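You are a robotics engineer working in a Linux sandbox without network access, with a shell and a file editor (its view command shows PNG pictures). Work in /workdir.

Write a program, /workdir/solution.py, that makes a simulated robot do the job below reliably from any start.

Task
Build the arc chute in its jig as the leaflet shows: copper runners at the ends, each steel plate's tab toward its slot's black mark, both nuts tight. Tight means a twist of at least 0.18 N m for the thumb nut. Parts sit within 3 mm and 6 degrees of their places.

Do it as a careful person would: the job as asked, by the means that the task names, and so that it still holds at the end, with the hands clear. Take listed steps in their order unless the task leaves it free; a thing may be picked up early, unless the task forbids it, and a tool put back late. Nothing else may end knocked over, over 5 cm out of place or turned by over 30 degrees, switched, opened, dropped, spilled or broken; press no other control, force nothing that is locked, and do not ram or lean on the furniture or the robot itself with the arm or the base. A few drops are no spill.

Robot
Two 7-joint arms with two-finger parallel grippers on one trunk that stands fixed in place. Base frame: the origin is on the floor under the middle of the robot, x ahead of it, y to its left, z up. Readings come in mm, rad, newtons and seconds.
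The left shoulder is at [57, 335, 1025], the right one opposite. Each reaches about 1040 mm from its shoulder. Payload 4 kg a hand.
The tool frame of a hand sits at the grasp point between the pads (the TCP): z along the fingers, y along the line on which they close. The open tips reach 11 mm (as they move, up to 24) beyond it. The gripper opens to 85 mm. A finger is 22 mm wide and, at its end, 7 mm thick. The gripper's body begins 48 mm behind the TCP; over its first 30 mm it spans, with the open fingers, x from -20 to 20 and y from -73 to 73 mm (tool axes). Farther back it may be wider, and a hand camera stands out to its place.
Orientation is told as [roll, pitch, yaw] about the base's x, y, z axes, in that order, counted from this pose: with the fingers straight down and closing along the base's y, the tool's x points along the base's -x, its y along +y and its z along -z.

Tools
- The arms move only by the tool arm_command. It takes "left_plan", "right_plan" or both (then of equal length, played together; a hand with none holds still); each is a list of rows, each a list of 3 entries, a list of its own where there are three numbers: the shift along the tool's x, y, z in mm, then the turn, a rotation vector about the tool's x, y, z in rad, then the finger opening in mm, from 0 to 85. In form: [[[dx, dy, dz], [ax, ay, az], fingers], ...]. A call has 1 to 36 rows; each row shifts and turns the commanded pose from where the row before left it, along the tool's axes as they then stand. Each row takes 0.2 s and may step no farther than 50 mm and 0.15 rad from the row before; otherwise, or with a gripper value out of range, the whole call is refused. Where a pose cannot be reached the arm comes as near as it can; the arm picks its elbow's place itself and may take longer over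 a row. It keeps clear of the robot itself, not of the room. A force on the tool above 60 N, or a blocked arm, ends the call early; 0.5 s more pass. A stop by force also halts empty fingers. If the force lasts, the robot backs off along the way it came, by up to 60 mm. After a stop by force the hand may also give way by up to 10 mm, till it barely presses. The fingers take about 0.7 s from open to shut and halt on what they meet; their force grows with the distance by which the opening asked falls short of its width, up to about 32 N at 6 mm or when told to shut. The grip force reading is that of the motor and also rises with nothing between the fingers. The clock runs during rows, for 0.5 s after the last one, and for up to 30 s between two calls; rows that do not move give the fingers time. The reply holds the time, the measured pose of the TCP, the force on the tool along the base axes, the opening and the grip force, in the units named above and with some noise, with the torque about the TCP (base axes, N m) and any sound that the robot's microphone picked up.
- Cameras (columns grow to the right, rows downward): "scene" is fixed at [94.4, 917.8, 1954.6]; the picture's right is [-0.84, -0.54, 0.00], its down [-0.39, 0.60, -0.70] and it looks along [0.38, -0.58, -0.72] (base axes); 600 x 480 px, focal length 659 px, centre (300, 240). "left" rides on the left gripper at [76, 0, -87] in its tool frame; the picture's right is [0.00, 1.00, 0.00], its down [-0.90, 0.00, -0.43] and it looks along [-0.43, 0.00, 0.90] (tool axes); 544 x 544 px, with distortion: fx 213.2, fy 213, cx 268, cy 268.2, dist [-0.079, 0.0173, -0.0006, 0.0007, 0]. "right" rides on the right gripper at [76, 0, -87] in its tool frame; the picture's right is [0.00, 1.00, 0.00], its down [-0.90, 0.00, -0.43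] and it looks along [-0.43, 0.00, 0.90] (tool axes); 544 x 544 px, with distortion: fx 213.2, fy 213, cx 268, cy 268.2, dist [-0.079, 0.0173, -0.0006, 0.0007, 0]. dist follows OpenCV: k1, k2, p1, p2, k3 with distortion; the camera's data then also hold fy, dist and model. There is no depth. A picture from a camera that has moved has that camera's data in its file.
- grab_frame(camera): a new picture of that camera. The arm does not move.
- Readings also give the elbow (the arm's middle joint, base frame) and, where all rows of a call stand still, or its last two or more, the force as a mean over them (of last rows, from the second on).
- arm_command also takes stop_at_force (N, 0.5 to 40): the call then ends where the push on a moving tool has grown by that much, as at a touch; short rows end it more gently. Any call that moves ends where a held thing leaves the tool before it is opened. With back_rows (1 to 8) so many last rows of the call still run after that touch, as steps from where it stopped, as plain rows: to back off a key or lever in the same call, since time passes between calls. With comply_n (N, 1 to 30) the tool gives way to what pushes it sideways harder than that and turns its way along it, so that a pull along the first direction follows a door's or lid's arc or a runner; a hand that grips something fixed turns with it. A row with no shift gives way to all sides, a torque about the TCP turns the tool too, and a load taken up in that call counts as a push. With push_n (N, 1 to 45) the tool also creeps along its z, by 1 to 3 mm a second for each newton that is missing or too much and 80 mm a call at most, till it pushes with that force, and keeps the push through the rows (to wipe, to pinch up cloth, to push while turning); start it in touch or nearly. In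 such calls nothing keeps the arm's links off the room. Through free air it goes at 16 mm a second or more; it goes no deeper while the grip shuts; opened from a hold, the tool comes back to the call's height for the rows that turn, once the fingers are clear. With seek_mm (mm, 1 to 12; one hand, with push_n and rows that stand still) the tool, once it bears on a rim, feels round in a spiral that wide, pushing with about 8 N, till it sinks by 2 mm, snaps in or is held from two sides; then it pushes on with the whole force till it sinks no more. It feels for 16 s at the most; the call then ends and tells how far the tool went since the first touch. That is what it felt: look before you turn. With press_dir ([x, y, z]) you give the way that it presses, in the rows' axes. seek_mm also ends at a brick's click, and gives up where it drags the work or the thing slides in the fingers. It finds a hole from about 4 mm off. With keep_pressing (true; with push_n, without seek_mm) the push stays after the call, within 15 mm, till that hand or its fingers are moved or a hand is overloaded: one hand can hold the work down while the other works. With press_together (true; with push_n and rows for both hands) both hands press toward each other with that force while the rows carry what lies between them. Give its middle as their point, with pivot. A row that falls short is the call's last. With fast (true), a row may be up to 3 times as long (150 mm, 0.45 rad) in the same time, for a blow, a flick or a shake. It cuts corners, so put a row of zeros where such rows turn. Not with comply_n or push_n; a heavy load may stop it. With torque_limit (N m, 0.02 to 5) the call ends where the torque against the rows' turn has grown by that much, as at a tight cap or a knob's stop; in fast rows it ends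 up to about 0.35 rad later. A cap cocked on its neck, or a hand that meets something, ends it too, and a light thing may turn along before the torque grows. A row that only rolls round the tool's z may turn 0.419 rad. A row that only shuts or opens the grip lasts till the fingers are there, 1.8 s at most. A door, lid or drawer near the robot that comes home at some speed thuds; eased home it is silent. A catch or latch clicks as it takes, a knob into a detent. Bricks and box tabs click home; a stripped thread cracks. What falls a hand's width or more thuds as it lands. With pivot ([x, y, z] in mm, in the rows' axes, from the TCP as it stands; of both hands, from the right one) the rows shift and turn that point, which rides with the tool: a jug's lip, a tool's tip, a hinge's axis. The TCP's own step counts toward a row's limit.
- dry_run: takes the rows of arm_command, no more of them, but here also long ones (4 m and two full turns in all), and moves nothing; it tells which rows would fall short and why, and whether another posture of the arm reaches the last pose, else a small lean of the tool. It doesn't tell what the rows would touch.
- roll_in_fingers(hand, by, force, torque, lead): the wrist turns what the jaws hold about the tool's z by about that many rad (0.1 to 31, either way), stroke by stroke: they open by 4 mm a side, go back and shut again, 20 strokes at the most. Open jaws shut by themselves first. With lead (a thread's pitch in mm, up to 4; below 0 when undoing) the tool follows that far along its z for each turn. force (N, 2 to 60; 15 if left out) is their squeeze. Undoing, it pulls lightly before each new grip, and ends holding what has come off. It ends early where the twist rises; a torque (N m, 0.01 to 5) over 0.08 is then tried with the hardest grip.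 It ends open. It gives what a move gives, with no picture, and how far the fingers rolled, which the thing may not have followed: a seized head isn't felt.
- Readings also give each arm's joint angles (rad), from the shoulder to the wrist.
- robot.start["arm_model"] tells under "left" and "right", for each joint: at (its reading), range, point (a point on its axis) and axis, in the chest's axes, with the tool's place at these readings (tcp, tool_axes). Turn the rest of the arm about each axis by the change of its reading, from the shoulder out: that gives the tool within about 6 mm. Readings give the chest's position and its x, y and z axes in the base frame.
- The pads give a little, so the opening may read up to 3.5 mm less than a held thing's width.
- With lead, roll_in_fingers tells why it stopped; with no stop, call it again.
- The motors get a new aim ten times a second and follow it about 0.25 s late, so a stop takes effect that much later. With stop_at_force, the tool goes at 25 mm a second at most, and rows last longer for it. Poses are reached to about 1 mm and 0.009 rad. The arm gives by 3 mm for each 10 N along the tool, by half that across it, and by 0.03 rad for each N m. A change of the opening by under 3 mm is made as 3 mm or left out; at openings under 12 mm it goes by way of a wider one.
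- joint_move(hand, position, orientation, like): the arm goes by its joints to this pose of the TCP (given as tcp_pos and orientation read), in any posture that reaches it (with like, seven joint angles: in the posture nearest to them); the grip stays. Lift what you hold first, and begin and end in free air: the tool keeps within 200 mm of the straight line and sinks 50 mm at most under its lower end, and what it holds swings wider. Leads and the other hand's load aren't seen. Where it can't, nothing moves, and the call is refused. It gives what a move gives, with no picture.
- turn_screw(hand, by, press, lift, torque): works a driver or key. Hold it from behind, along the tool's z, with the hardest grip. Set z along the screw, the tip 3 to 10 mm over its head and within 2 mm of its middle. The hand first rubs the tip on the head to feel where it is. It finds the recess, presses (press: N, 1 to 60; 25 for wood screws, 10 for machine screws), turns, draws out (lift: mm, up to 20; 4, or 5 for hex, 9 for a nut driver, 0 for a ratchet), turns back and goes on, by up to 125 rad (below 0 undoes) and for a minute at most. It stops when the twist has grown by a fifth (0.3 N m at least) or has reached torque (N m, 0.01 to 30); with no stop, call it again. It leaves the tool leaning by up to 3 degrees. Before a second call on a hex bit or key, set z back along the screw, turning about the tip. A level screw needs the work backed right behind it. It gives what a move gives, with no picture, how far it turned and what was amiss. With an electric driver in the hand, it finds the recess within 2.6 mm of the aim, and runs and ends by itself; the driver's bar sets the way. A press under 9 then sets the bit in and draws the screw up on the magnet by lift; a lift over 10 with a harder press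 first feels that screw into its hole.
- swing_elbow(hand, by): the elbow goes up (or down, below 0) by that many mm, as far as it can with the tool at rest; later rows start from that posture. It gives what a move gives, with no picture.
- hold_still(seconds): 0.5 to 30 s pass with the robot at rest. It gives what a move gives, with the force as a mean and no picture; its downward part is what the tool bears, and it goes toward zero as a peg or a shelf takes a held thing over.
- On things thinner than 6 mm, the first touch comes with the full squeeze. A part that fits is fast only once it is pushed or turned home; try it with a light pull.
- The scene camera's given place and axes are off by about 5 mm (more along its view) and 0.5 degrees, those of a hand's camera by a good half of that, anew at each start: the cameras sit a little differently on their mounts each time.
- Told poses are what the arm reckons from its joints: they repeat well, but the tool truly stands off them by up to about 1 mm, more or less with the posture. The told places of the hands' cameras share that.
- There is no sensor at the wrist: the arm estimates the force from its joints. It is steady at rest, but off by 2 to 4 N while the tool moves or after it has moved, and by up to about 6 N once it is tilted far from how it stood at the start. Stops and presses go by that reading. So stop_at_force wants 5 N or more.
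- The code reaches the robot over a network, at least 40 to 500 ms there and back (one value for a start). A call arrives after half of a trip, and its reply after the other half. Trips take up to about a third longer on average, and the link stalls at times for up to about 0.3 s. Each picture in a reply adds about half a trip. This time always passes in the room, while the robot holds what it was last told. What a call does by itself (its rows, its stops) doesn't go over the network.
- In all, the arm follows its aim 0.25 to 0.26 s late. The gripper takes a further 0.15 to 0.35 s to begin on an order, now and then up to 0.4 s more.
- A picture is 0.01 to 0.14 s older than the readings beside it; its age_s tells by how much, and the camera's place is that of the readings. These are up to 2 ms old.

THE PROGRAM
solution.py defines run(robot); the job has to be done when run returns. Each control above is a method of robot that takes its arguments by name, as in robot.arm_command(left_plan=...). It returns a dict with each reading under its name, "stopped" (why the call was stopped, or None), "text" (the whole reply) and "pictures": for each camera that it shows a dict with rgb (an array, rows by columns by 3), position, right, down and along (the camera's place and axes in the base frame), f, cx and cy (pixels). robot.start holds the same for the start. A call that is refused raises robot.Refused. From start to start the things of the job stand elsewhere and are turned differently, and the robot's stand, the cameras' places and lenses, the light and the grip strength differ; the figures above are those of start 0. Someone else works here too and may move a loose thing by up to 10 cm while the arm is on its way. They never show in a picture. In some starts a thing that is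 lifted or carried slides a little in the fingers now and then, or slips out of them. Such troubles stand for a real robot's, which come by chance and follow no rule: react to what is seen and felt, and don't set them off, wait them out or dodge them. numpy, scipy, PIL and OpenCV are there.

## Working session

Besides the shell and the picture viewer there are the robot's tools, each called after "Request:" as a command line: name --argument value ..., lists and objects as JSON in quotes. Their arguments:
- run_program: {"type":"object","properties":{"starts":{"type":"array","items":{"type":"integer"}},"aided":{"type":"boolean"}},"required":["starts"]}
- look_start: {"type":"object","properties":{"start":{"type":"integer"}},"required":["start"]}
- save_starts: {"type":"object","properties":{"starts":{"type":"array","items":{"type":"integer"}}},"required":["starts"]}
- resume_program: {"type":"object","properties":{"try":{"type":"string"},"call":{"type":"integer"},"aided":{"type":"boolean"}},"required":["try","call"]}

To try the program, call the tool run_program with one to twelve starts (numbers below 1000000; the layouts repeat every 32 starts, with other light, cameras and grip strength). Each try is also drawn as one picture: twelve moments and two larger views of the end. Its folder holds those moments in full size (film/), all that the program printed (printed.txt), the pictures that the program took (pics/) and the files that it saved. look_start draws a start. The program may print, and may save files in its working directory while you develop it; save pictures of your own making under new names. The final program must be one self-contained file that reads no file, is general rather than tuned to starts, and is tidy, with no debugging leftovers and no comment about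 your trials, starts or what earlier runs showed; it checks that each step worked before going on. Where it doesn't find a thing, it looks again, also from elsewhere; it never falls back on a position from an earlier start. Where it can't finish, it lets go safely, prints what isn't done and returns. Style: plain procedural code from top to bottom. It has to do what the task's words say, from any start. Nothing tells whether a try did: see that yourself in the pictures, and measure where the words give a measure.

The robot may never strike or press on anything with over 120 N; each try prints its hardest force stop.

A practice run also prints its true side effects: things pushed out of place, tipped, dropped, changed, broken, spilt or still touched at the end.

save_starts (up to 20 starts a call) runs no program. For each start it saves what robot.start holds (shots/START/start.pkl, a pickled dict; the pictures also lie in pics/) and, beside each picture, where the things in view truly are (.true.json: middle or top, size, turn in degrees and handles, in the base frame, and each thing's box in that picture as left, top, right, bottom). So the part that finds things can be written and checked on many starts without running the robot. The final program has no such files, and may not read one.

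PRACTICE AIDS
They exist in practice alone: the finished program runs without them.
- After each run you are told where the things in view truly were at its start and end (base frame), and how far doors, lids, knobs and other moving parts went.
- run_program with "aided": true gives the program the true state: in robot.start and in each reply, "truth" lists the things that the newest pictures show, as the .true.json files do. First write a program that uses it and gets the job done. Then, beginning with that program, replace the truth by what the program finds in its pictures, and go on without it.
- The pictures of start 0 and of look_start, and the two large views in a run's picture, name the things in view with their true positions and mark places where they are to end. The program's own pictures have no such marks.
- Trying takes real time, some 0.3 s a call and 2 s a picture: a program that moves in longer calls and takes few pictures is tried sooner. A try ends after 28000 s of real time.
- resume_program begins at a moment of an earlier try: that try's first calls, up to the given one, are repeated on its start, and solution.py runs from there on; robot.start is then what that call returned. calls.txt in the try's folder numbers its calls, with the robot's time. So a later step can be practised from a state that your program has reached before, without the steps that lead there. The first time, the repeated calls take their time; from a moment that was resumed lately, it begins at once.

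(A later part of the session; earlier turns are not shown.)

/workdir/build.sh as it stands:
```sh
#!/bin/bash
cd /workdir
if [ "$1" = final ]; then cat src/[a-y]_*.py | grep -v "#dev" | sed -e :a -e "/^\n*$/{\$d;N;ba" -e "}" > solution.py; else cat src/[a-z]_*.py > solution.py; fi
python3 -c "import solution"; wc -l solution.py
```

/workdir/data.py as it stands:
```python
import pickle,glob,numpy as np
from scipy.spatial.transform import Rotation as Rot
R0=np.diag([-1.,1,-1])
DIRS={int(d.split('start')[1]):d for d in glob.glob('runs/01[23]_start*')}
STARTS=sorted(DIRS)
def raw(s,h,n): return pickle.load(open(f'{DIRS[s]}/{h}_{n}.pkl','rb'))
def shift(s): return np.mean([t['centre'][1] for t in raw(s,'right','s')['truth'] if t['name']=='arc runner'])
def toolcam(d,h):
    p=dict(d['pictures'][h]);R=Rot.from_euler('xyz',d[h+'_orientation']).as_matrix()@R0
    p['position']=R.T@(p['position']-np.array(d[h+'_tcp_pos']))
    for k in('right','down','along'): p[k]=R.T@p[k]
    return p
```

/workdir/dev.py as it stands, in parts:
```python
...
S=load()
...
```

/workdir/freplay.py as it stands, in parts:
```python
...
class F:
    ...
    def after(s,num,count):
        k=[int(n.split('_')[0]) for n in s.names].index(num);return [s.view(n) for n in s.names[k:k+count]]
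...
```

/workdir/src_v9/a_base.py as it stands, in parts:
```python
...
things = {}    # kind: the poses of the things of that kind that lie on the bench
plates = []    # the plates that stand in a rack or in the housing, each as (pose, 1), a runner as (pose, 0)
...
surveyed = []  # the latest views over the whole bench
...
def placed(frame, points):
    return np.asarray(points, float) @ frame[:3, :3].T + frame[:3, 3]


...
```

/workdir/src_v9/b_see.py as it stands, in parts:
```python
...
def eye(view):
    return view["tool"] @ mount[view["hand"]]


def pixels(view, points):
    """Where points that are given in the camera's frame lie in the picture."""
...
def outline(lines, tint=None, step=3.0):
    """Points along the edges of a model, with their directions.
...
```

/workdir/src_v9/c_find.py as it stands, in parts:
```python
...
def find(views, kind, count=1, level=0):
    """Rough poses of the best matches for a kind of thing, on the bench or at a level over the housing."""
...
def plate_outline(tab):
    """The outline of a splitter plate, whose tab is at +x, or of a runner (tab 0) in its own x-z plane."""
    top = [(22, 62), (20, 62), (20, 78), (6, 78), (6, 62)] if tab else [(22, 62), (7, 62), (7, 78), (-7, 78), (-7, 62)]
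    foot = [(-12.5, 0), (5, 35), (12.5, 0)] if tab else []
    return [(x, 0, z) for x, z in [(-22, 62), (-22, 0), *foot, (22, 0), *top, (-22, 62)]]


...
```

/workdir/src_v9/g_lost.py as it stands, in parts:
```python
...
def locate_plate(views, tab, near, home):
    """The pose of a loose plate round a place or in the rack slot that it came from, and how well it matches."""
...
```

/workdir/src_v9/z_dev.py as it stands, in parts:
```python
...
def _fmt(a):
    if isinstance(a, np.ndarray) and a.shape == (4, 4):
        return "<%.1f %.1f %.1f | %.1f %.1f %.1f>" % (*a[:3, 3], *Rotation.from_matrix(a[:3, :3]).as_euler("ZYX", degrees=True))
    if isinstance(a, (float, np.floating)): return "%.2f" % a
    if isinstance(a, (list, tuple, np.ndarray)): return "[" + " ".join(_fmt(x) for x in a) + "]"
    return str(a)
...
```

View /workdir/runs/061_start1029/film.png

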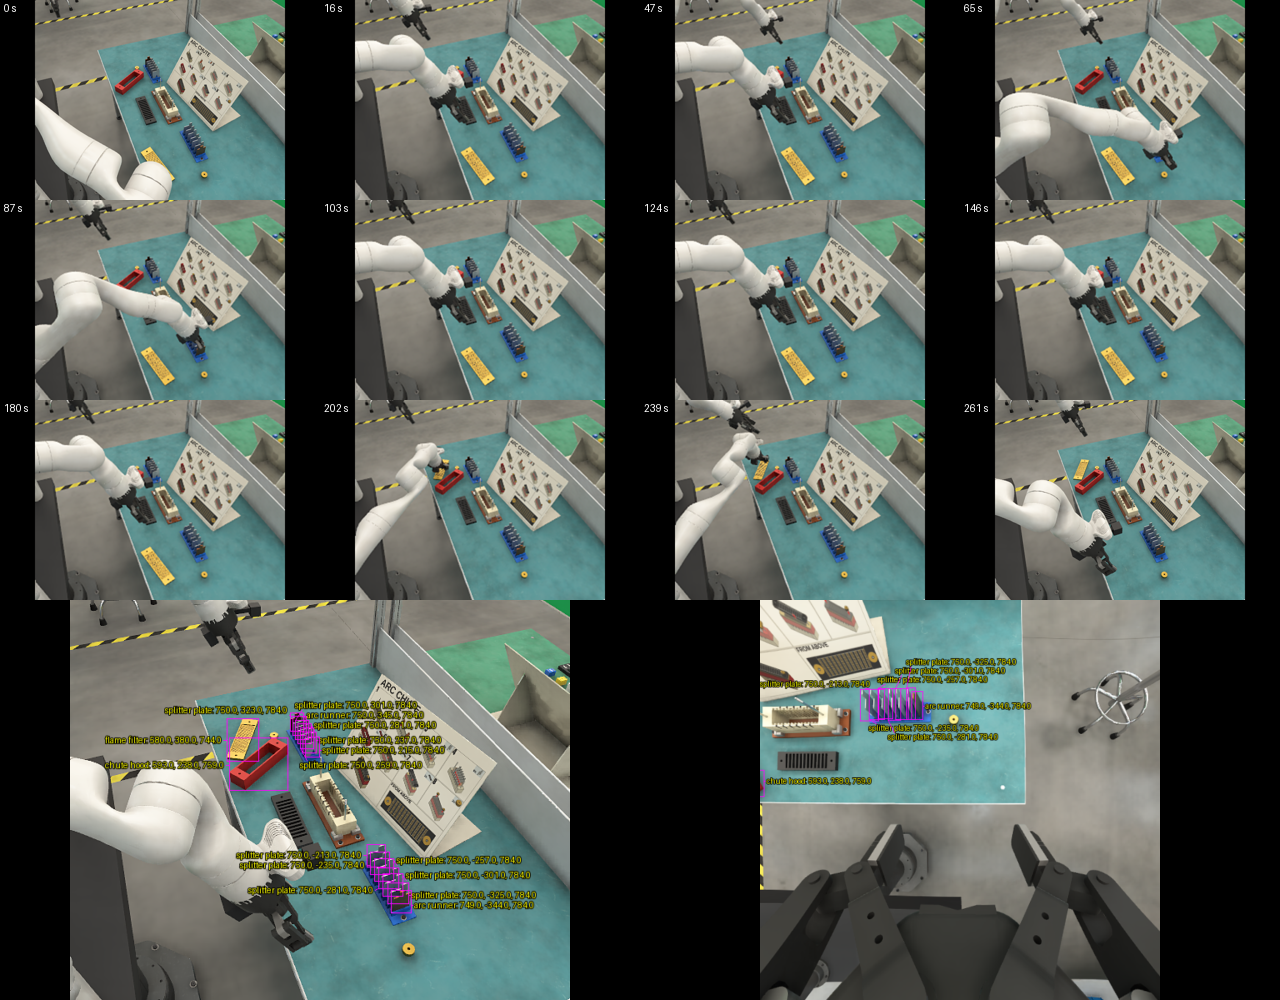

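```bash
cd /workdir; cat freplay.py; cat mkx.py; cat mk.sh; cat src/z_dev.py; cat src/e_plates.py
```

```text
"""Replays the pictures of a final-build try: F(run) calibrates, then F.view(name) gives views."""
from dev import *
import json,os,re
from PIL import Image
from scipy.spatial.transform import Rotation as Rot
class F:
    Refused=Exception
    def __init__(s,run):
        s.dir=f'/workdir/runs/{run}/pics/';st=pickle.load(open(f'/workdir/shots/{run.split("start")[1]}/start.pkl','rb'))
        S.reading.clear();S.reading.update(st);S.mount.clear();S.gains.clear();s.told={}
        for h in S.SIDE: s.told[h]=S.inv(S.tool(h))@s.cam(st['pictures'][h])
        s.names=sorted((f[:-4] for f in os.listdir(s.dir) if f.endswith('png') and not f.startswith('000')),key=lambda n:int(n.split('_')[0]));s.k=0
        keep={n:getattr(S,n) for n in('travel','park','LOG')}
        def travel(robot,hand,target,*a,width=None,**k):
            if width: S.reading[hand+'_width']=width+0.3
        S.travel=travel;S.park=lambda robot,hand,*a:travel(robot,hand,0,width=85);S.LOG=lambda *a:0
        s.marks=S.prepare(s)
        for n,v in keep.items(): setattr(S,n,v)
    def cam(s,p):
        T=np.eye(4);T[:3]=np.column_stack([p[k] for k in('right','down','along','position')]);return T
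    def pic(s,name):
        h=name.split('_')[1];p=json.load(open(s.dir+name+'.json'));p['rgb']=np.array(Image.open(s.dir+name+'.png').convert('RGB'))
        T=s.cam(p)@S.inv(s.told[h]);S.reading[h+'_tcp_pos']=T[:3,3]
        S.reading[h+'_orientation']=Rot.from_matrix(T[:3,:3]@S.pose(pitch=180)[:3,:3]).as_euler('xyz');return h,p
    def grab_frame(s,camera):
        h,p=s.pic(s.names[s.k]);s.k+=1;assert h==camera;return {'pictures':{h:p}}
    def view(s,name,width=85.3):
        if isinstance(name,int): name=next(n for n in s.names if int(n.split('_')[0])==name)
        h,p=s.pic(name);S.reading[h+'_width']=width;return S.as_view(h,p)
    def after(s,num,count):
        k=[int(n.split('_')[0]) for n in s.names].index(num);return [s.view(n) for n in s.names[k:k+count]]
    def state(s):
        t="def restore(robot):\n    reading.update(robot.start)\n"
        for n in('mount','gains','housing'):
            for h,v in getattr(S,n).items(): t+=f"    {n}['{h}'] = np.array({np.round(np.array(v,float),6).tolist()})\n"
        t+="    for h in SIDE: aim[h], opening[h], holding[h] = tool(h), (0 if reading[h+'_finger_force'] > 15 else min(85, round(reading[h+'_width']))), reading[h+'_finger_force'] > 15\n"
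        t+="    things['jig'] = [housing['left']]\n"
        t+=f"    things['rack'] = [np.array(p) for p in {[np.round(p,3).tolist() for p in S.things['rack']]}]\n"
        t+=f"    plates[:] = [(np.array(p), t) for p, t in {[(np.round(p,3).tolist(),int(t)) for p,t in S.plates]}]\n"
        return t
from replay import *
import subprocess
run,k=sys.argv[1],int(sys.argv[2]);S._F['echo']=0
src=subprocess.check_output(['python3','state.py',run,str(k)]).decode()
try:
    vs,odd=setup(run,k);pl=[(np.round(p,3).tolist(),t) for p,t in S.plates]
except Exception: rec(run,k);pl=[]
sh=round(S.housing['left'][1,3]/50)*50
src+=f"    things['rack'] = [pose(750, {sh} + y, 740) for y in (280, -280)]\n    plates[:] = [(np.array(p), t) for p, t in {pl}]\n"
open('tests/x.py','w').write(src+sys.stdin.read());print(len(pl),'plates',sorted(round(p[1][3]) for p,t in pl))
#!/bin/bash
# dev build with a test body that replaces run()
cd /workdir; cat src/[a-y]_*.py tests/$1.py src/z_dev.py > solution.py; python3 -c "import solution"


import pickle as _pk, traceback as _tb
_F = {}
def _fmt(a):
    if isinstance(a, np.ndarray) and a.shape == (4, 4):
        return "<%.1f %.1f %.1f | %.1f %.1f %.1f>" % (*a[:3, 3], *Rotation.from_matrix(a[:3, :3]).as_euler("ZYX", degrees=True))
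    if isinstance(a, (float, np.floating)): return "%.2f" % a
    if isinstance(a, (list, tuple, np.ndarray)): return "[" + " ".join(_fmt(x) for x in a) + "]"
    return str(a)
def LOG(*a):
    if "f" in _F: print("#", *[_fmt(x) for x in a], file=_F["f"], flush=True)
    elif _F.get("echo"): print("#", *[_fmt(x) for x in a])
class _Rec:
    def __init__(s, robot): s.r = robot; s.start = robot.start; s.Refused = robot.Refused; s.n = 0; s.k = 0
    def __getattr__(s, name):
        def call(**k):
            fake = False
            if name == "arm_command" and _F.get("drop") is not None:
                key = "left_plan" if "left_plan" in k else "right_plan"; rows = k[key]
                if rows[-1][2] == 0 and _F.get("lo", 0) < reading[key[:-5] + "_width"] < _F.get("hi", 4) and "stop_at_force" not in k:
                    for i, row in enumerate(rows):
                        _F["drop"] -= norm(row[0])
                        if _F["drop"] < 0:
                            rows = (rows + [[[0, 0, 0], [0, 0, 0], 0.0]] * 4)[:i + 4]
                            k[key] = rows[:i] + [[a, b, reading[key[:-5] + "_width"] + 4] for a, b, _ in rows[i:]] + [[[0, 0, 0], [0, 0, 0], 0.0]] * 3
                            _F["drop"] = None; LOG("SABOTAGE"); fake = True; break
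            r = getattr(s.r, name)(**k); s.n += 1
            if fake: r["stopped"] = "the held thing left the tool (dev) " + key[:-5] + " hand"
            odd = {a: b for a, b in r.items() if not a.startswith(("left_", "right_", "chest", "taken", "stopped in", "the left tool", "the right tool", "left joints", "right joints")) and a not in ("stopped", "text", "clock", "pictures", "truth")}
            if odd: LOG("odd", str(odd)[:250])
            st = [f.name for f in _tb.extract_stack()[:-1]]; st = st[st.index("run") + 2:] if "run" in st else st
            st = ">".join(x for x in st if x not in ("move", "look", "<listcomp>"))
            if name == "grab_frame":
                h = k["camera"]; p = dict(r["pictures"][h]); p["rgb"] = cv2.imencode(".png", p["rgb"])[1]
                _pk.dump(dict(pic=p, hand=h, truth=r.get("truth"), reading={a: b for a, b in reading.items() if a not in ("pictures", "truth", "arm_model")},
                              mount=dict(mount), gains=dict(gains), housing=dict(housing), where=st), open(f"p{s.k:03d}.pkl", "wb"))
                print(s.n, f"PIC p{s.k:03d}", h, st, file=_F["f"], flush=True); s.k += 1
            else:
                h = k.get("hand") or ("left" if "left_plan" in k else "right")
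                if h + "_tcp_pos" in r and name != "hold_still":
                    o = np.degrees(r[h + "_orientation"]); T = pose(*r[h + "_tcp_pos"], o[2], o[1], o[0]) @ pose(pitch=180)
                    print(s.n, "t%.0f" % r["clock"], h[0], st, _fmt(T), "w", r[h + "_width"], "F", r[h + "_ft_force"], "Tz", r[h + "_wrist_torque"][2], "J" + ",".join("%.1f" % q for q in r[h + "_joint angles"]), r.get("heard") or "", "STOP " + r["stopped"][:90] if r["stopped"] else "", file=_F["f"], flush=True)
            return r
        return call
_run = run
def run(robot):
    _F["f"] = open("log.txt", "w")
    try: _run(_Rec(robot))
    except Exception: print(_tb.format_exc()[-100:]); LOG(_tb.format_exc())
# ---------------------------------------------------------------- runners and plates

LANE, LOW = -70.0, 62.0  # plates travel this far in front of the housing's middle, their feet this high


def pinch(plate, tab, azimuth, lean):
    """The tool pose that holds a plate by its tab, or a runner by the shoulder that stays clear of the stud."""
    return leaning(*placed(plate, (11, 0, 69) if tab else (-12, 0, 57)), azimuth, lean) @ pose(z=-13)


def squared(held, axis, middle):
    """A plate's pose in the tool frame once the pads have drawn this axis and this point of it between them."""
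    turn = Rotation.align_vectors([[0, np.sign(held[1, axis]), 0]], [held[:3, axis]])[0]
    result = pose(0, 0, 0, *turn.as_euler("ZYX", degrees=True)) @ held
    result[:3, 3] += placed(held, middle) * [1, 0, 1] - placed(result, middle)
    return result


def watch(robot, hand):
    """Sets a hand where its camera looks along the lane."""
    side = SIDE[hand]
    spot = housing[hand] @ leaning(LANE, 170 * side, 130, -90 * side, 57)
    if norm(aim[hand] - spot) > 5:
        travel(robot, hand, spot, width=85)


def carry_plate(robot, hand, held, target):
    """Takes the held plate low along the lane in front of the jig and the racks to a pose."""
    travel(robot, hand, target @ inv(held), BENCH + LOW + inv(held)[2, 3], housing[hand][0, 3] + LANE - 10)


def take_plate(robot, hand, plate, tab):
    """Draws a standing plate from its slot and returns its pose in the tool frame."""
    hold = pinch(plate, tab, wrapped(heading(plate), 180), 30)
    travel(robot, hand, raised(hold, 34), width=14)
    # Only the tips fit between the plates until the fingers are nearly shut.
    move(robot, hand, raised(hold, 19), step=5, stop_at_force=8)
    if not move(robot, hand, hold, width=6, step=5, stop_at_force=12) and tool(hand)[2, 3] > hold[2, 3] + 5:
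        raise Lost(hand)
    seize(robot, hand)
    held = squared(inv(tool(hand)) @ plate, 1, (0, 0, 65))
    reach_for(robot, hand, raised(aim[hand], 30), step=10)
    return held


def turn_plate(robot, hand, held):
    """Stands the held plate on the bench and grips it from the other side, so that it can be turned round."""
    azimuth = -90 * SIDE[hand]
    spot = turning_spot(hand, [pinch(pose(yaw=yaw), 1, azimuth, lean) for yaw in (90, -90) for lean in (30, -30)])
    plate = spot @ pose(yaw=azimuth + 180 * (held[0, 0] < 0))
    carry_plate(robot, hand, held, raised(plate, 18))
    move(robot, hand, raised(plate, -3) @ inv(held), step=2, stop_at_force=6)
    LOG("stand", (tool(hand) @ held)[:3, 3] - plate[:3, 3])  #dev
    check_hold()
    grip(robot, hand, 6)
    reach_for(robot, hand, *(pinch(plate, 1, azimuth, lean) for lean in np.linspace(30, -30, 10)))
    seize(robot, hand)
    return squared(inv(tool(hand)) @ plate, 1, (0, 0, 65))


def seat_of(hand, place, mark):
    return housing[hand] @ pose(0, place, SLOT_FLOOR, 180 * (mark < 0))


def insert_plate(robot, hand, held, place, mark):
    """Lowers the held plate into a slot and lets it slide home."""
    seat, lines = seat_of(hand, place, mark), plate_outline(mark)
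    edges = outline([lines[:-5], lines[-2:]] if mark else [lines[:6]], step=2.0)
    for miss in (0, 0.8, -0.8, 0, 1.6, -1.6):
        carry_plate(robot, hand, held, housing[hand] @ pose(LANE, 0, LOW, 180 * (mark < 0)))
        held = measure_held(look(robot, OTHER[hand]), hand, held, [edges], (4, 0.05, 3, 0.05, 4, 0.05))
        over = pose(0, miss, LOW - SLOT_FLOOR) @ seat
        if reach_for(robot, hand, pose(LANE) @ over @ inv(held), over @ inv(held), step=25) > 3:
            unwind(robot, hand, *LOOKOUTS[0])
            continue
        move(robot, hand, raised(over, SLOT_FLOOR + 17 - LOW) @ inv(held), step=3, stop_at_force=8)
        check_hold()
        plate = inv(seat) @ tool(hand) @ held
        if plate[2, 3] < 27 and norm(plate[:2, 3]) < 4:
            return
    raise Unfinished("a plate would not enter its slot")


def seated(robot, hand, place, mark):
    """Presses where the plate's tab belongs, and tells whether it is there at the right height."""
    spot = placed(seat_of(hand, place, mark), (13, 0, 78) if mark else (-3, -1.5 * np.sign(place), 78))
    azimuth, lean = (0, 30) if attitude(hand, aim[hand])[1] > 0 else (180, -30)
    return -4.5 < press(robot, hand, spot, azimuth, lean, 1) < 3
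```

Request:
save_starts --starts '[1029,1025,1027]'

```text
shots/1029: start.pkl, pics/000_scene.true.json, pics/000_right.true.json, pics/000_left.true.json
shots/1025: start.pkl, pics/000_scene.true.json, pics/000_right.true.json, pics/000_left.true.json
shots/1027: start.pkl, pics/000_scene.true.json, pics/000_right.true.json, pics/000_left.true.json
```

```bash
cd /workdir; head -72 runs/061_start1029/calls.txt | awk '{printf "%s:%s:%s  ", $1,$2,substr($4,1,4)}'; echo; ls runs/061_start1029/pics | grep png | tr '\n' ' '; cat src/b_see.py
```

```text
1:1.3:arm_  2:8.1:join  3:9.2:arm_  4:16.0:join  5:17.4:arm_  6:18.9:arm_  7:19.0:grab  8:19.2:grab  9:30.9:arm_  10:32.1:arm_  11:32.3:grab  12:36.7:arm_  13:36.8:grab  14:40.9:arm_  15:41.1:grab  16:46.5:arm_  17:46.7:grab  18:51.0:arm_  19:51.1:grab  20:55.5:arm_  21:55.6:grab  22:59.6:arm_  23:59.7:grab  24:65.2:arm_  25:65.3:grab  26:69.7:arm_  27:73.3:arm_  28:74.7:arm_  29:76.7:arm_  30:78.0:arm_  31:79.8:arm_  32:81.5:arm_  33:82.7:arm_  34:87.0:arm_  35:87.8:arm_  36:90.4:join  37:94.8:arm_  38:95.0:grab  39:95.2:grab  40:103.0:arm_  41:106.8:arm_  42:106.9:grab  43:109.5:arm_  44:109.6:grab  45:112.1:arm_  46:112.2:grab  47:115.0:arm_  48:115.1:grab  49:118.0:arm_  50:118.1:grab  51:120.8:arm_  52:121.0:grab  53:124.3:arm_  54:137.0:arm_  55:138.4:arm_  56:138.5:grab  57:138.7:grab  58:146.3:arm_  59:150.1:arm_  60:151.3:arm_  61:151.5:grab  62:154.2:arm_  63:154.3:grab  64:156.8:arm_  65:157.0:grab  66:159.7:arm_  67:159.8:grab  68:162.7:arm_  69:162.8:grab  70:165.5:arm_  71:165.7:grab  72:169.0:arm_  
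000_left.png 000_right.png 000_scene.png 009_left.png 010_right.png 014_left.png 017_left.png 019_left.png 022_left.png 024_right.png 027_right.png 029_right.png 032_right.png 049_left.png 050_right.png 054_right.png 057_right.png 059_right.png 061_right.png 064_right.png 066_right.png 072_left.png 073_right.png 078_right.png 081_right.png 083_right.png 085_right.png 088_right.png 090_right.png 095_right.png 100_right.png # ---------------------------------------------------------------- pictures

def as_view(hand, picture):
    """A white-balanced picture together with the pose and the opening of its hand."""
    rgb = picture["rgb"].astype(np.float32)
    if hand not in mount:
        told = np.eye(4)
        told[:3] = np.column_stack([picture[key] for key in ("right", "down", "along", "position")])
        mount[hand] = inv(tool(hand)) @ told
        red, green, blue = np.moveaxis(rgb, 2, 0)
        bench = (red < 0.78 * green) & (abs(blue - green) < 0.2 * green) & (green > 50)
        gains[hand] = np.float32([95, 150, 150]) / np.median(rgb[bench], axis=0)
    return dict(picture, rgb=rgb * gains[hand], hand=hand, tool=tool(hand), width=reading[hand + "_width"])


def look(robot, hand):
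    return as_view(hand, robot.grab_frame(camera=hand)["pictures"][hand])


def eye(view):
    return view["tool"] @ mount[view["hand"]]


def pixels(view, points):
    """Where points that are given in the camera's frame lie in the picture."""
    depth = np.maximum(points[..., 2], 1.0)
    x, y = np.clip(points[..., 0] / depth, -3, 3), np.clip(points[..., 1] / depth, -3, 3)
    k1, k2, p1, p2, k3 = view["dist"]
    r = x * x + y * y
    bulge = 1 + r * (k1 + r * (k2 + r * k3))
    return np.stack([view["cx"] + view["f"] * (x * bulge + 2 * p1 * x * y + p2 * (r + 2 * x * x)),
                     view["cy"] + view["fy"] * (y * bulge + 2 * p2 * x * y + p1 * (r + 2 * y * y))], axis=-1)


def sampled(image, at):
    flat = at.reshape(-1, 2)[:, ::-1].T
    layers = [map_coordinates(image[..., k], flat, order=1, mode="nearest") for k in range(image.shape[2])]
    return np.stack(layers, axis=-1).reshape(*at.shape[:-1], -1)


def colour_at(view, points):
    return sampled(view["rgb"], pixels(view, placed(inv(eye(view)), points)))


def in_sight(view, points):
    """Which points (camera frame) lie in the picture and are not hidden by the hand's own gripper."""
    at = pixels(view, points)
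    framed = np.all((at > 3) & (at < np.array(view["rgb"].shape[1::-1]) - 4), axis=-1)
    camera = mount[view["hand"]]
    ray = points @ camera[:3, :3].T
    share = (11 - camera[0, 3]) / np.minimum(ray[..., 0], -1e-6)
    aside = abs(camera[1, 3] + share * ray[..., 1])
    ahead = camera[2, 3] + share * ray[..., 2]
    half, tip = view["width"] / 2, tip_reach(view["width"])
    finger = (aside > 0.72 * half - 1) & (ahead < tip + np.where(aside < half + 15, 3, -36))
    return framed & ~((share < 1.001) & (finger | (ahead < -49)))


def kinds(rgb):
    """Sorts colours into those of the things on the bench; brass that is pale with glare counts for less."""
    green = rgb[..., 1] + 1
    warm, cool = rgb[..., 0] / green, rgb[..., 2] / green
    grey = (warm > 0.82) & (warm < 1.22) & (cool > 0.76) & (cool < 1.2)
    yellow = (warm > 0.8) & (warm < 1.55)
    return {"bench": (warm > 0.4) & (warm < 0.78) & (cool > 0.84) & (cool < 1.16) & (green > 45),
            "hood": (warm > 1.85) & (cool > 0.72), "filter": yellow & (cool < 0.79), "grille": grey & (green < 108),
            "nut": yellow * (0.6 * (cool < 0.88) + 0.4 * (cool < 0.7)), "rack": (cool > 1.3) & (warm < 0.85),
            "leaflet": grey & (green > 135), "jig": (warm > 0.9) & (warm < 2.1) & (cool < 0.95)}


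# ---------------------------------------------------------------- fitting outlines

def outline(lines, tint=None, step=3.0):
    """Points along the edges of a model, with their directions.

    With a tint, the side to the left of each line, as the camera sees it, has more of that colour.
    """
    points, directions = [], []
    for line in lines:
        for start, end in zip(np.asarray(line, float), np.asarray(line, float)[1:]):
            count = max(1, round(norm(end - start) / step))
            points += [start + (end - start) * (k + 0.5) / count for k in range(count)]
            directions += [(end - start) / norm(end - start)] * count
    return np.array(points), np.array(directions), tint


def ring(x, y, z, radius, sense=1):
    return [(x + radius * np.cos(a), y + radius * np.sin(a), z) for a in np.linspace(0, 2 * np.pi * sense, 17)]


def rectangle(half_x, half_y, z):
    return [(half_x * i, half_y * j, z) for i, j in ((1, -1), (1, 1), (-1, 1), (-1, -1), (1, -1))]


def edge_steps(view, frame, edges, offsets):
    """How sharply the colour steps across each edge point, at these offsets in pixels."""
    points, directions, tint = edges
    at = pixels(view, placed(frame, points))
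    along = pixels(view, placed(frame, points + directions)) - at
    across = along[:, ::-1] * [1, -1] / norm(along, axis=1, keepdims=True)
    probes = at[:, None] + offsets[:, None] * across[:, None]
    step = sampled(view["rgb"], probes + across[:, None]) - sampled(view["rgb"], probes - across[:, None])
    return at, across, norm(step, axis=2) if tint is None else step @ np.array(tint) / norm(tint)


def fit(sights, start, spread, reaches, masked=True):
    """Adjusts parameters until the model's edges lie on those of the pictures.

    sights(parameters) lists (view, the model's pose in that camera's frame, edges). The parameters
    stay near start, by spread. Returns them with the share of the edges that were found.
    """
    start = values = np.array(start, float)
    share = 0.0
    for reach in reaches:
        offsets = np.arange(-reach, reach + 0.1, 0.25)
        hits, wanted = [], 0
        for view, frame, edges in sights(values):
            at, across, steps = edge_steps(view, frame, edges, offsets)
            best = np.argmax(steps * (1 - 0.4 * (offsets / reach) ** 2), axis=1)
            near = np.clip(best[:, None] + np.arange(-5, 6), 0, len(offsets) - 1)
            crest = np.take_along_axis(steps, near, axis=1)
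            peak = crest.max(axis=1)
            crest = np.maximum(crest - 0.7 * peak[:, None], 0) + 1e-9
            found = at + across * ((crest * offsets[near]).sum(axis=1) / crest.sum(axis=1))[:, None]
            seen = in_sight(view, placed(frame, edges[0])) | (not masked)
            inside = (best > 0) & (best < len(offsets) - 1)
            hits.append((found, across, seen * inside * np.clip((peak - 6) / 25, 0, 1)))
            wanted += seen.sum()

        def misses(trial):
            return np.concatenate([((pixels(view, placed(frame, edges[0])) - found) * across).sum(axis=1)
                                   for (view, frame, edges), (found, across, _) in zip(sights(trial), hits)])

        trust = np.concatenate([hit[2] for hit in hits])
        for tolerance in (reach, reach / 3, 0.5):
            weight = trust / (1 + (misses(values) / tolerance) ** 2)
            values = least_squares(lambda trial: np.r_[misses(trial) * weight, (trial - start) / spread],
                                   values, method="lm", max_nfev=3 * len(values) + 3).x
        share = np.sum((trust > 0.2) & (abs(misses(values)) < 1)) / max(wanted, 1)
    return values, share
```

```bash
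cd /workdir; cat > t20.py <<'E'
from freplay import *
f=F('061_start1029')
S._F['echo']=1
print([ (np.round(p[:3,3],1).tolist(),t) for p,t in S.plates if p[1,3]<0])
home=min((p for p,t in S.plates if t==0),key=lambda p:p[1,3])
S.plates[:]=[e for e in S.plates if e[0] is not home]
ims=[]
for first,sv in ((54,49),(78,72)):
    S.surveyed[:]=f.after(sv,2)
    for k in S.LOOSE: S.things[k]=S.find(S.surveyed,k,2 if k=='nut' else 1)
    vs=f.after(first,6)
    p,sc=S.locate_plate(vs,0,(750 if first==54 else 620,-345),home)
    print(S._fmt(p),sc)
    row=[]
    for v in vs:
        im=np.clip(v['rgb'],0,255).astype(np.uint8).copy()
        c=S.pixels(v,S.placed(S.inv(S.eye(v)),S.placed(home,[0,0,50])))
        pts=S.pixels(v,S.placed(S.inv(S.eye(v))@p,S.outline([S.plate_outline(0)],step=7.)[0]))
        M=np.float32([[2,0,120-2*c[0]],[0,2,120-2*c[1]]])
        im=cv2.warpAffine(im,M,(240,240))
        for q in pts: cv2.circle(im,tuple(np.rint(2*(q-c)+120).astype(int)),1,(0,255,0),-1)
        row.append(im)
    ims.append(np.hstack(row))
Image.fromarray(np.vstack(ims)).save('v/a.png')
E
cat dev.py | head -30; ./build.sh >/dev/null; python3 t20.py
```

```text
import glob,types,sys
import data
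from data import *
def load():
    m=types.ModuleType('sol');exec(compile(''.join(open(f).read() for f in sorted(glob.glob('/workdir/src/[a-z]_*.py'))),'sol','exec'),m.__dict__);return m
S=load()
np.set_printoptions(precision=2,suppress=True,linewidth=200)
def view(d,h=None):
    h=h or list(d['pictures'])[0]
    S.reading.update({k:v for k,v in d.items() if k!='pictures'});return S.as_view(h,d['pictures'][h])
def views(s):
    S.mount.clear();S.gains.clear()
    return {h:{n:view(raw(s,h,n),h) for n in('s','r','j0','j1','w')} for h in('left','right')}
def draw(v,frame,edges,sc=3,crop=None,col=(255,0,255),im=None):
    import cv2
    at=S.pixels(v,S.placed(frame,edges[0]))
    if im is None: im=cv2.resize(np.clip(v['rgb'],0,255).astype(np.uint8),None,fx=sc,fy=sc,interpolation=cv2.INTER_CUBIC)
    for a,ok in zip(at,S.in_sight(v,S.placed(frame,edges[0]))): cv2.circle(im,tuple(int(round((c+.5)*sc-.5)) for c in a),1,col if ok else (255,255,0),-1)
    if crop:
        c=at.mean(0);x,y=[int(np.clip(k-crop/2,0,544-crop)*sc) for k in c];im=im[y:y+crop*sc,x:x+crop*sc]
    return im
def sheet(ims,cols,out='v/a.png'):
    from PIL import Image
    h=max(i.shape[0] for i in ims);w=max(i.shape[1] for i in ims);W=np.zeros((h*-(-len(ims)//cols),w*cols,3),np.uint8)
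    for k,i in enumerate(ims): W[k//cols*h:k//cols*h+i.shape[0],k%cols*w:k%cols*w+i.shape[1]]=i
    Image.fromarray(W).save(out)

def rec(run,k):
    import cv2
    d=pickle.load(open(f'/workdir/runs/{run}/p{k:03d}.pkl','rb'));d['pic']['rgb']=cv2.imdecode(d['pic']['rgb'],1)
[([749.6, -345.7, 745.0], 0), ([749.7, -323.7, 745.0], 1), ([749.7, -301.7, 745.0], 1), ([749.7, -279.7, 745.0], 1), ([749.8, -257.7, 745.0], 1), ([749.8, -235.7, 745.0], 1), ([749.9, -213.7, 745.0], 1)]
# find hood <592.5 237.5 740.0 | 33.0 0.0 0.0> 0.70
# find filter <550.0 -317.5 740.0 | -78.0 0.0 0.0> 0.96
# find grille <610.0 5.0 740.0 | 87.0 0.0 0.0> 0.87
# find nut <670.0 347.5 740.0 | 0.0 0.0 0.0> 1.00
# find nut <717.5 -437.5 740.0 | 0.0 0.0 0.0> 1.00
# find leaflet <932.5 -27.5 740.0 | 9.0 0.0 0.0> 0.83
# located [0.88 0.59 0.55 0.43 0.44 0.60]
<748.8 -345.7 743.7 | 0.2 1.0 -3.1> 0.8787104261289677Traceback (most recent call last):
  File "/workdir/t20.py", line 20, in <module>
    im=cv2.warpAffine(im,M,(240,240))
       ^^^
NameError: name 'cv2' is not defined
```

```bash
cd /workdir; sed -i 's/^from freplay import \*/from freplay import *\nimport cv2/' t20.py; python3 t20.py | grep -v "# find"
```

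```text
[([749.6, -345.7, 745.0], 0), ([749.7, -323.7, 745.0], 1), ([749.7, -301.7, 745.0], 1), ([749.7, -279.7, 745.0], 1), ([749.8, -257.7, 745.0], 1), ([749.8, -235.7, 745.0], 1), ([749.9, -213.7, 745.0], 1)]
# located [0.88 0.59 0.55 0.43 0.44 0.60]
<748.8 -345.7 743.7 | 0.2 1.0 -3.1> 0.8787104261289677
# located [0.82 0.42 0.54 0.37 0.42 0.53]
<751.1 -345.8 743.6 | -0.2 -0.7 -3.0> 0.8160015887683548
```

View /workdir/v/a.png

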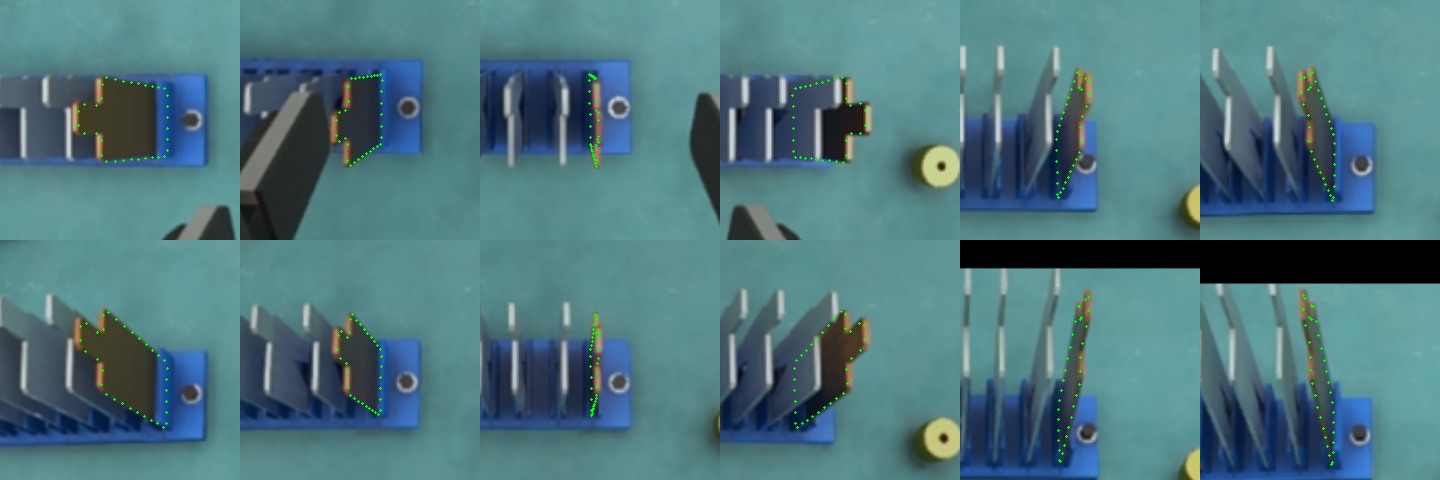

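```bash
cd /workdir; sed -n 1,60p cases.py; ls runs | grep -c .; grep -l "located" runs/0[45]*/log.txt runs/060*/log.txt | wc -l
```

```text
from dev import *
import cv2,re,glob
def cases():
    out=[]
    for d in sorted(glob.glob('runs/02[01]_start*')):
        L=open(d+'/log.txt').read().split('\n'); run=d[5:]; known=[]
        for i,l in enumerate(L):
            if l.startswith('# LOST'):
                ks=[int(m.group(1)) for m in (re.search(r'PIC p(\d+)',x) for x in L[i:]) if m][:5]
                if len(ks)<5: continue
                ts={tuple(t['centre']):t for k in ks for t in pickle.load(open(f'{d}/p{k:03d}.pkl','rb'))['truth'] if t['size'][0]==2}
                at=np.array([float(x) for x in l.split('<')[1].split()[:2]])
                new=[t for t in ts.values() if (t['tilt']>4 or abs(t['centre'][0]-750)>1.5) and t['centre'][2]!=791 and all(np.linalg.norm(np.subtract(t['centre'],q))>12 for q in known)]
                if not new: new=[t for t in ts.values() if t['centre'][2]==784]
                t=min(new,key=lambda t:np.linalg.norm(t['centre'][:2]-at))
                out.append(dict(run=run,ks=ks,t=t,at=at,others=[q for q in ts.values() if q is not t])); known.append(t['centre'])
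    return out
C=cases()
def crop(v,c,half=45,sc=2.5,im=None):
    a=S.pixels(v,S.placed(np.linalg.inv(S.eye(v)),c)); x,y=[int(np.clip(k-half,0,544-2*half)) for k in a]
    return cv2.resize(img(v)[y:y+2*half,x:x+2*half],None,fx=sc,fy=sc,interpolation=cv2.INTER_CUBIC),(x,y)
if __name__=='__main__':
    ims=[]
    for n,c in enumerate(C):
        for k in (c['ks'][0],c['ks'][2]):
            im=crop(rec(c['run'],k),c['t']['centre'],42,2.2)[0]; cv2.putText(im,f"{n} t{c['t']['tilt']}",(2,14),0,.5,(255,255,0),1); ims.append(im)
    sheet(ims,8); print(len(C))
209
45
```

```bash
cd /workdir; cat replay.py; cat src/c_find.py
```

```text
from dev import *
import cv2,re
def setup(run,k,lost=None):
    """k: number of the first survey picture of a search."""
    sv=[rec(run,k),rec(run,k+1)];vs=[rec(run,j) for j in range(k+2,k+8)]
    old=S.LOG;S.LOG=lambda *a:0
    for kind in S.LOOSE: S.things[kind]=S.find(sv,kind,2 if kind=='nut' else 1)
    S.LOG=old;S.surveyed[:]=sv;S.stacked[:]=[]
    sh=round(S.housing['left'][1,3]/50)*50
    S.things['jig']=[S.housing['left']];S.things['rack']=[S.pose(750,sh+y,740) for y in(280,-280)]
    ts={tuple(t['centre']):t for v in sv+vs for t in v['truth'] if t['size'][0]==2}
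    std=[t for t in ts.values() if t['tilt']<5 and (abs(t['centre'][0]-750)<2.5 and abs(t['centre'][2]-784)<1 or abs(t['centre'][2]-791)<2 and abs(t['centre'][0]-725)<3)]
    odd=[t for t in ts.values() if t not in std]
    if not odd and lost is not None: odd=[min(std,key=lambda t:np.hypot(*(np.array(t['centre'][:2])-lost)))];std.remove(odd[0])
    S.plates[:]=[(S.pose(*t['centre'][:2],t['centre'][2]-39,t['yaw']+90),int('plate' in t['name'])) for t in std]
    return vs,odd
def show(vs,f,tab,half=50,sc=2.4,c=None):
    ims=[]
    for v in vs:
        a=S.pixels(v,S.placed(S.inv(S.eye(v)),S.placed(f,(0,0,39)) if c is None else c));x,y=[int(np.clip(q-half,0,544-2*half)) for q in a]
        im=cv2.resize(img(v)[y:y+2*half,x:x+2*half],None,fx=sc,fy=sc,interpolation=cv2.INTER_CUBIC)
        at=S.pixels(v,S.placed(S.inv(S.eye(v))@f,np.array(S.plate_outline(tab))))
        cv2.polylines(im,[np.rint(((at-[x,y]+.5)*sc-.5)*16).astype(np.int32)],True,(255,0,255),1,cv2.LINE_AA,4);ims.append(im)
    return ims
def searches(run):
    """(first survey picture, lost place) of every search in a run"""
    L=open(f'runs/{run}/log.txt').read().split('\n');out=[];lost=None;pics=[]
    for l in L:
        w=l.split()
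        if len(w)>4 and w[1]=='PIC': pics.append(int(w[2][1:]))
        if l.startswith('# LOST <'): lost=np.array([float(w[2][1:]),float(w[3])])
        if l.startswith('# found <'): out.append((pics[-8],lost,np.array([float(w[2][1:]),float(w[3]),float(w[4])]),float(w[-1])))
    return out
# ---------------------------------------------------------------- finding things

LIGHT, DARK, RED, YELLOW, BLUE = (1, 1, 1), (-1, -1, -1), (2, -1, -1), (1, 0.4, -0.8), (-1, -1, 1)
CELL = 2.5
GRID = np.stack(np.meshgrid(np.arange(400, 1200, CELL), np.arange(-800, 800, CELL), indexing="ij"), axis=-1)
HOUSING = outline([rectangle(28, 96, HOUSING_TOP), [(18, -69.5, HOUSING_TOP), (-18, -69.5, HOUSING_TOP)],
                   [(-18, 69.5, HOUSING_TOP), (18, 69.5, HOUSING_TOP)]], LIGHT, step=2.0)


def edges_of(kind):
    length, width, height = SIZE[kind]
    if kind == "nut":
        return [outline([ring(0, 0, height, 13.3)], YELLOW), outline([ring(0, 0, height, 2.8, -1)], YELLOW)]
    if kind == "nut on rim":
        return [outline([rectangle(7, 13.3, 14)], YELLOW)]
    rim, holes = {"hood": (RED, LIGHT), "filter": (YELLOW, LIGHT), "grille": (DARK, LIGHT)}[kind]
    return [outline([rectangle(length / 2, width / 2, height)], rim),
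            outline([ring(x, 0, height, 3.6, -1) for x in (STUD, -STUD)], holes)]


def pad_edges(width):
    """The light strips on the finger pads' sides, in the tool frame."""
    lines = []
    for side in (1, -1):
        inner, outer, tip = side * (width / 2 + 1.75), side * (width / 2 + 7), tip_reach(width)
        lines += [[(11, inner, tip - 7), (11, inner, tip - 34)][::side],
                  [(11, outer, tip - 34), (11, outer, tip - 14)][::side],
                  [(11, inner + side, tip - 37.2), (11, outer - side, tip - 37.2)][::side]]
    return outline(lines, LIGHT, step=1.0)


def calibrate(views, jig):
    """Finds how a camera sits on its hand from the finger pads and the housing; returns the housing's pose."""
    hand = views[0]["hand"]
    told = mount[hand]
    pads = [pad_edges(view["width"]) for view in views]

    def sights(values):
        camera, frame = inv(told @ pose(*values[:6])), jig @ pose(*values[6:8], 0, values[8])
        return ([(view, camera @ inv(view["tool"]) @ frame, HOUSING) for view in views]
                + [(view, camera, edges) for view, edges in zip(views, pads)])

    values, share = fit(sights, np.zeros(9), [4, 4, 4, 0.4, 0.4, 0.4, 20, 20, 5], (12, 8, 5, 3, 2), masked=False)
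    LOG("calibrate", hand, values, share)  #dev
    if share < 0.6:
        raise Unfinished(f"the {hand} camera could not make out the housing")
    mount[hand] = told @ pose(*values[:6])
    return jig @ pose(*values[6:8], 0, values[8])


def from_above(views, height):
    """Maps of the bench at this height, one for each kind of colour, each cell from the nearest camera."""
    points = np.dstack([GRID, np.full(GRID.shape[:2], BENCH + height)])
    rgb, nearest = np.zeros(points.shape, np.float32), np.full(GRID.shape[:2], np.inf)
    for view in views:
        local = placed(inv(eye(view)), points)
        better = in_sight(view, local) & (norm(local, axis=2) < nearest)
        rgb[better], nearest[better] = sampled(view["rgb"], pixels(view, local[better])), norm(local[better], axis=1)
    return {kind: cells * (nearest < np.inf) for kind, cells in kinds(rgb).items()} | {"seen": nearest < np.inf}


def patterns(kind, x, y):
    """Where, in a thing's own frame, its colour should show and where the bench should."""
    if kind == "nut":
        return np.hypot(x, y) < 11, abs(np.hypot(x, y) - 25) < 5
    if kind == "leaflet":
        x = x + SIZE[kind][0] / 2
        return (abs(y) < 208) & (x > 0) & (x < 25), (abs(y) < 245) & (x < 12) & (x > -20) & ((x < 0) | (abs(y) > 215))
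    beyond = np.maximum(abs(x) - SIZE[kind][0] / 2, abs(y) - SIZE[kind][1] / 2)
    solid = (beyond > -7) | (abs(x) > 72) | (kind != "hood")
    return (beyond < 0) & solid, (beyond > 3) & (beyond < 22)


def find(views, kind, count=1, level=0):
    """Rough poses of the best matches for a kind of thing, on the bench or at a level over the housing."""
    maps = from_above(views, level + {"jig": 20, "rack": RACK_FLOOR, "leaflet": 0}.get(kind, 0.8 * SIZE[kind][2]))
    own = maps[kind].astype(np.float32)
    bare = maps["bench"] + np.float32(0.4) * ~maps["seen"] - own * (kind == "nut")
    if level:
        bare = 1 - own
    half = int(np.hypot(*SIZE[kind][:2]) / 2 / CELL) + 16
    x, y = np.mgrid[-half:half + 1, -half:half + 1] * CELL
    best, turn = np.zeros(own.shape), np.zeros(own.shape)
    for yaw in {"nut": [0], "leaflet": range(-45, 46, 3)}.get(kind, range(-90, 90, 3)):
        cos, sin = np.cos(np.radians(yaw)), np.sin(np.radians(yaw))
        inner, outer = patterns(kind, x * cos + y * sin, y * cos - x * sin)
        score = cv2.filter2D(own, -1, inner / inner.sum()) * cv2.filter2D(bare, -1, outer / outer.sum())
        turn[score > best], best = yaw, np.maximum(best, score)
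    if level:
        best *= np.all(abs(GRID - housing["left"][:2, 3]) < [32, 96], axis=2)
    found = []
    while len(found) < count and best.max() > 0.42:
        cell = np.unravel_index(best.argmax(), best.shape)
        found.append(pose(*GRID[cell], BENCH + level, turn[cell]))
        LOG("find", kind, found[-1], best.max())  #dev
        best *= norm(GRID - GRID[cell], axis=2) > max(SIZE[kind]) * 0.8
    return found


def rack_edges(side):
    """A rack's front edge and the foot of its outer end, which the plates leave in view."""
    x, y = SIZE["rack"][0] / 2, SIZE["rack"][1] / 2
    front, end = [(-x, y, RACK_FLOOR), (-x, -y, RACK_FLOOR)], [(x * side, y * side, 0), (-x * side, y * side, 0)]
    return [outline([front, end], BLUE)]


def refine(view, edges, rough, reaches=(14, 8, 4, 2)):
    """The exact pose of a thing that lies level near a rough pose, or None if it isn't there."""
    camera = inv(eye(view))
    values, share = fit(lambda v: [(view, camera @ rough @ pose(v[0], v[1], 0, v[2]), part) for part in edges],
                        np.zeros(3), [20, 20, 5], reaches)
    LOG("refine", values, share)  #dev
    return rough @ pose(values[0], values[1], 0, values[2]) if share > 0.5 else None


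def measure_held(view, hand, held, edges, give):
    """A held part's pose in the tool frame, for it may have slid between the pads.

    give tells how far it may have shifted and turned, in the order of a pose's six numbers.
    """
    camera = inv(eye(view)) @ housing[view["hand"]] @ inv(housing[hand]) @ tool(hand) @ held
    pad = pose(*placed(inv(held), (0, 0, 13)))

    def slid(values):
        return pad @ pose(*values) @ inv(pad)

    def contrast(values):
        frame = camera @ slid(values)
        steps = [edge_steps(view, frame, part, np.array([-0.7, 0.7]))[2].max(axis=1) for part in edges]
        return sum(np.sqrt(np.clip(step, 0, 40)).mean() for step in steps) - 0.01 * norm(values)

    ranges = [np.arange(-count, count + 1) * 1.5 for count in (2.6 * np.array(give)).astype(int)]
    start = max(itertools.product(*ranges), key=contrast)
    values, share = fit(lambda trial: [(view, camera @ slid(trial), part) for part in edges],
                        start, give, (4, 2.5, 1.5))
    LOG("measure", start, contrast(start), values, share, tool(hand) @ held @ slid(values))  #dev
    return held @ slid(values) if share > 0.5 else held


def plate_outline(tab):
    """The outline of a splitter plate, whose tab is at +x, or of a runner (tab 0) in its own x-z plane."""
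    top = [(22, 62), (20, 62), (20, 78), (6, 78), (6, 62)] if tab else [(22, 62), (7, 62), (7, 78), (-7, 78), (-7, 62)]
    foot = [(-12.5, 0), (5, 35), (12.5, 0)] if tab else []
    return [(x, 0, z) for x, z in [(-22, 62), (-22, 0), *foot, (22, 0), *top, (-22, 62)]]


def top_lines(view, slot, tab, offsets):
    """How plainly the bright upper edges of a plate with its tab to this side show, at offsets across its slot."""
    lines = [(-5, 5, 78), (10, 19, 62), (-19, -10, 62)] if tab == 0 else [(8 * tab, 18 * tab, 78), (0, -19 * tab, 62)]
    strengths = []
    for start, end, height in lines:
        x, y, aside = np.meshgrid(np.linspace(start, end, 6), np.asarray(offsets) * height / 78, [-3, 0, 3])
        light = colour_at(view, placed(slot, np.stack([x, y + aside, np.full(x.shape, height)], -1))).max(axis=-1)
        strengths.append(np.median(light[..., 1] - np.maximum(light[..., 0], light[..., 2]), axis=1))
    return np.min(strengths, axis=0)


def read_rack(view, rack):
    """Lists the plates in a rack, each as its pose and 1, a runner as its pose and 0."""
    found, offsets = [], np.arange(-3.5, 3.6, 0.5)
    for place in RACK_SLOTS:
        slot = rack @ pose(0, place, RACK_FLOOR)
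        strength, tab = max((top_lines(view, slot, tab, offsets).max(), tab) for tab in (-1, 0, 1))
        LOG("rack", place, [top_lines(view, slot, tab, offsets).max() for tab in (-1, 0, 1)])  #dev
        if strength > 20:
            found.append((slot @ pose(yaw=180 * (tab < 0)), abs(tab)))
    return found


def read_marks(view, jig):
    """For each slot the side of its black mark (1 away from the robot); 0 for the runners' end slots."""
    x, y = np.meshgrid([-25.5, 25.5], SLOTS[1:-1])
    near, far = colour_at(view, placed(jig, np.dstack([x, y, np.full(x.shape, HOUSING_TOP)]))).sum(axis=2).T
    LOG("marks", near / far)  #dev
    if np.any(np.minimum(near, far) > 0.75 * np.maximum(near, far)):
        raise Unfinished("the slots' marks could not be read")
    return [0, *np.sign(near - far).astype(int), 0]
```

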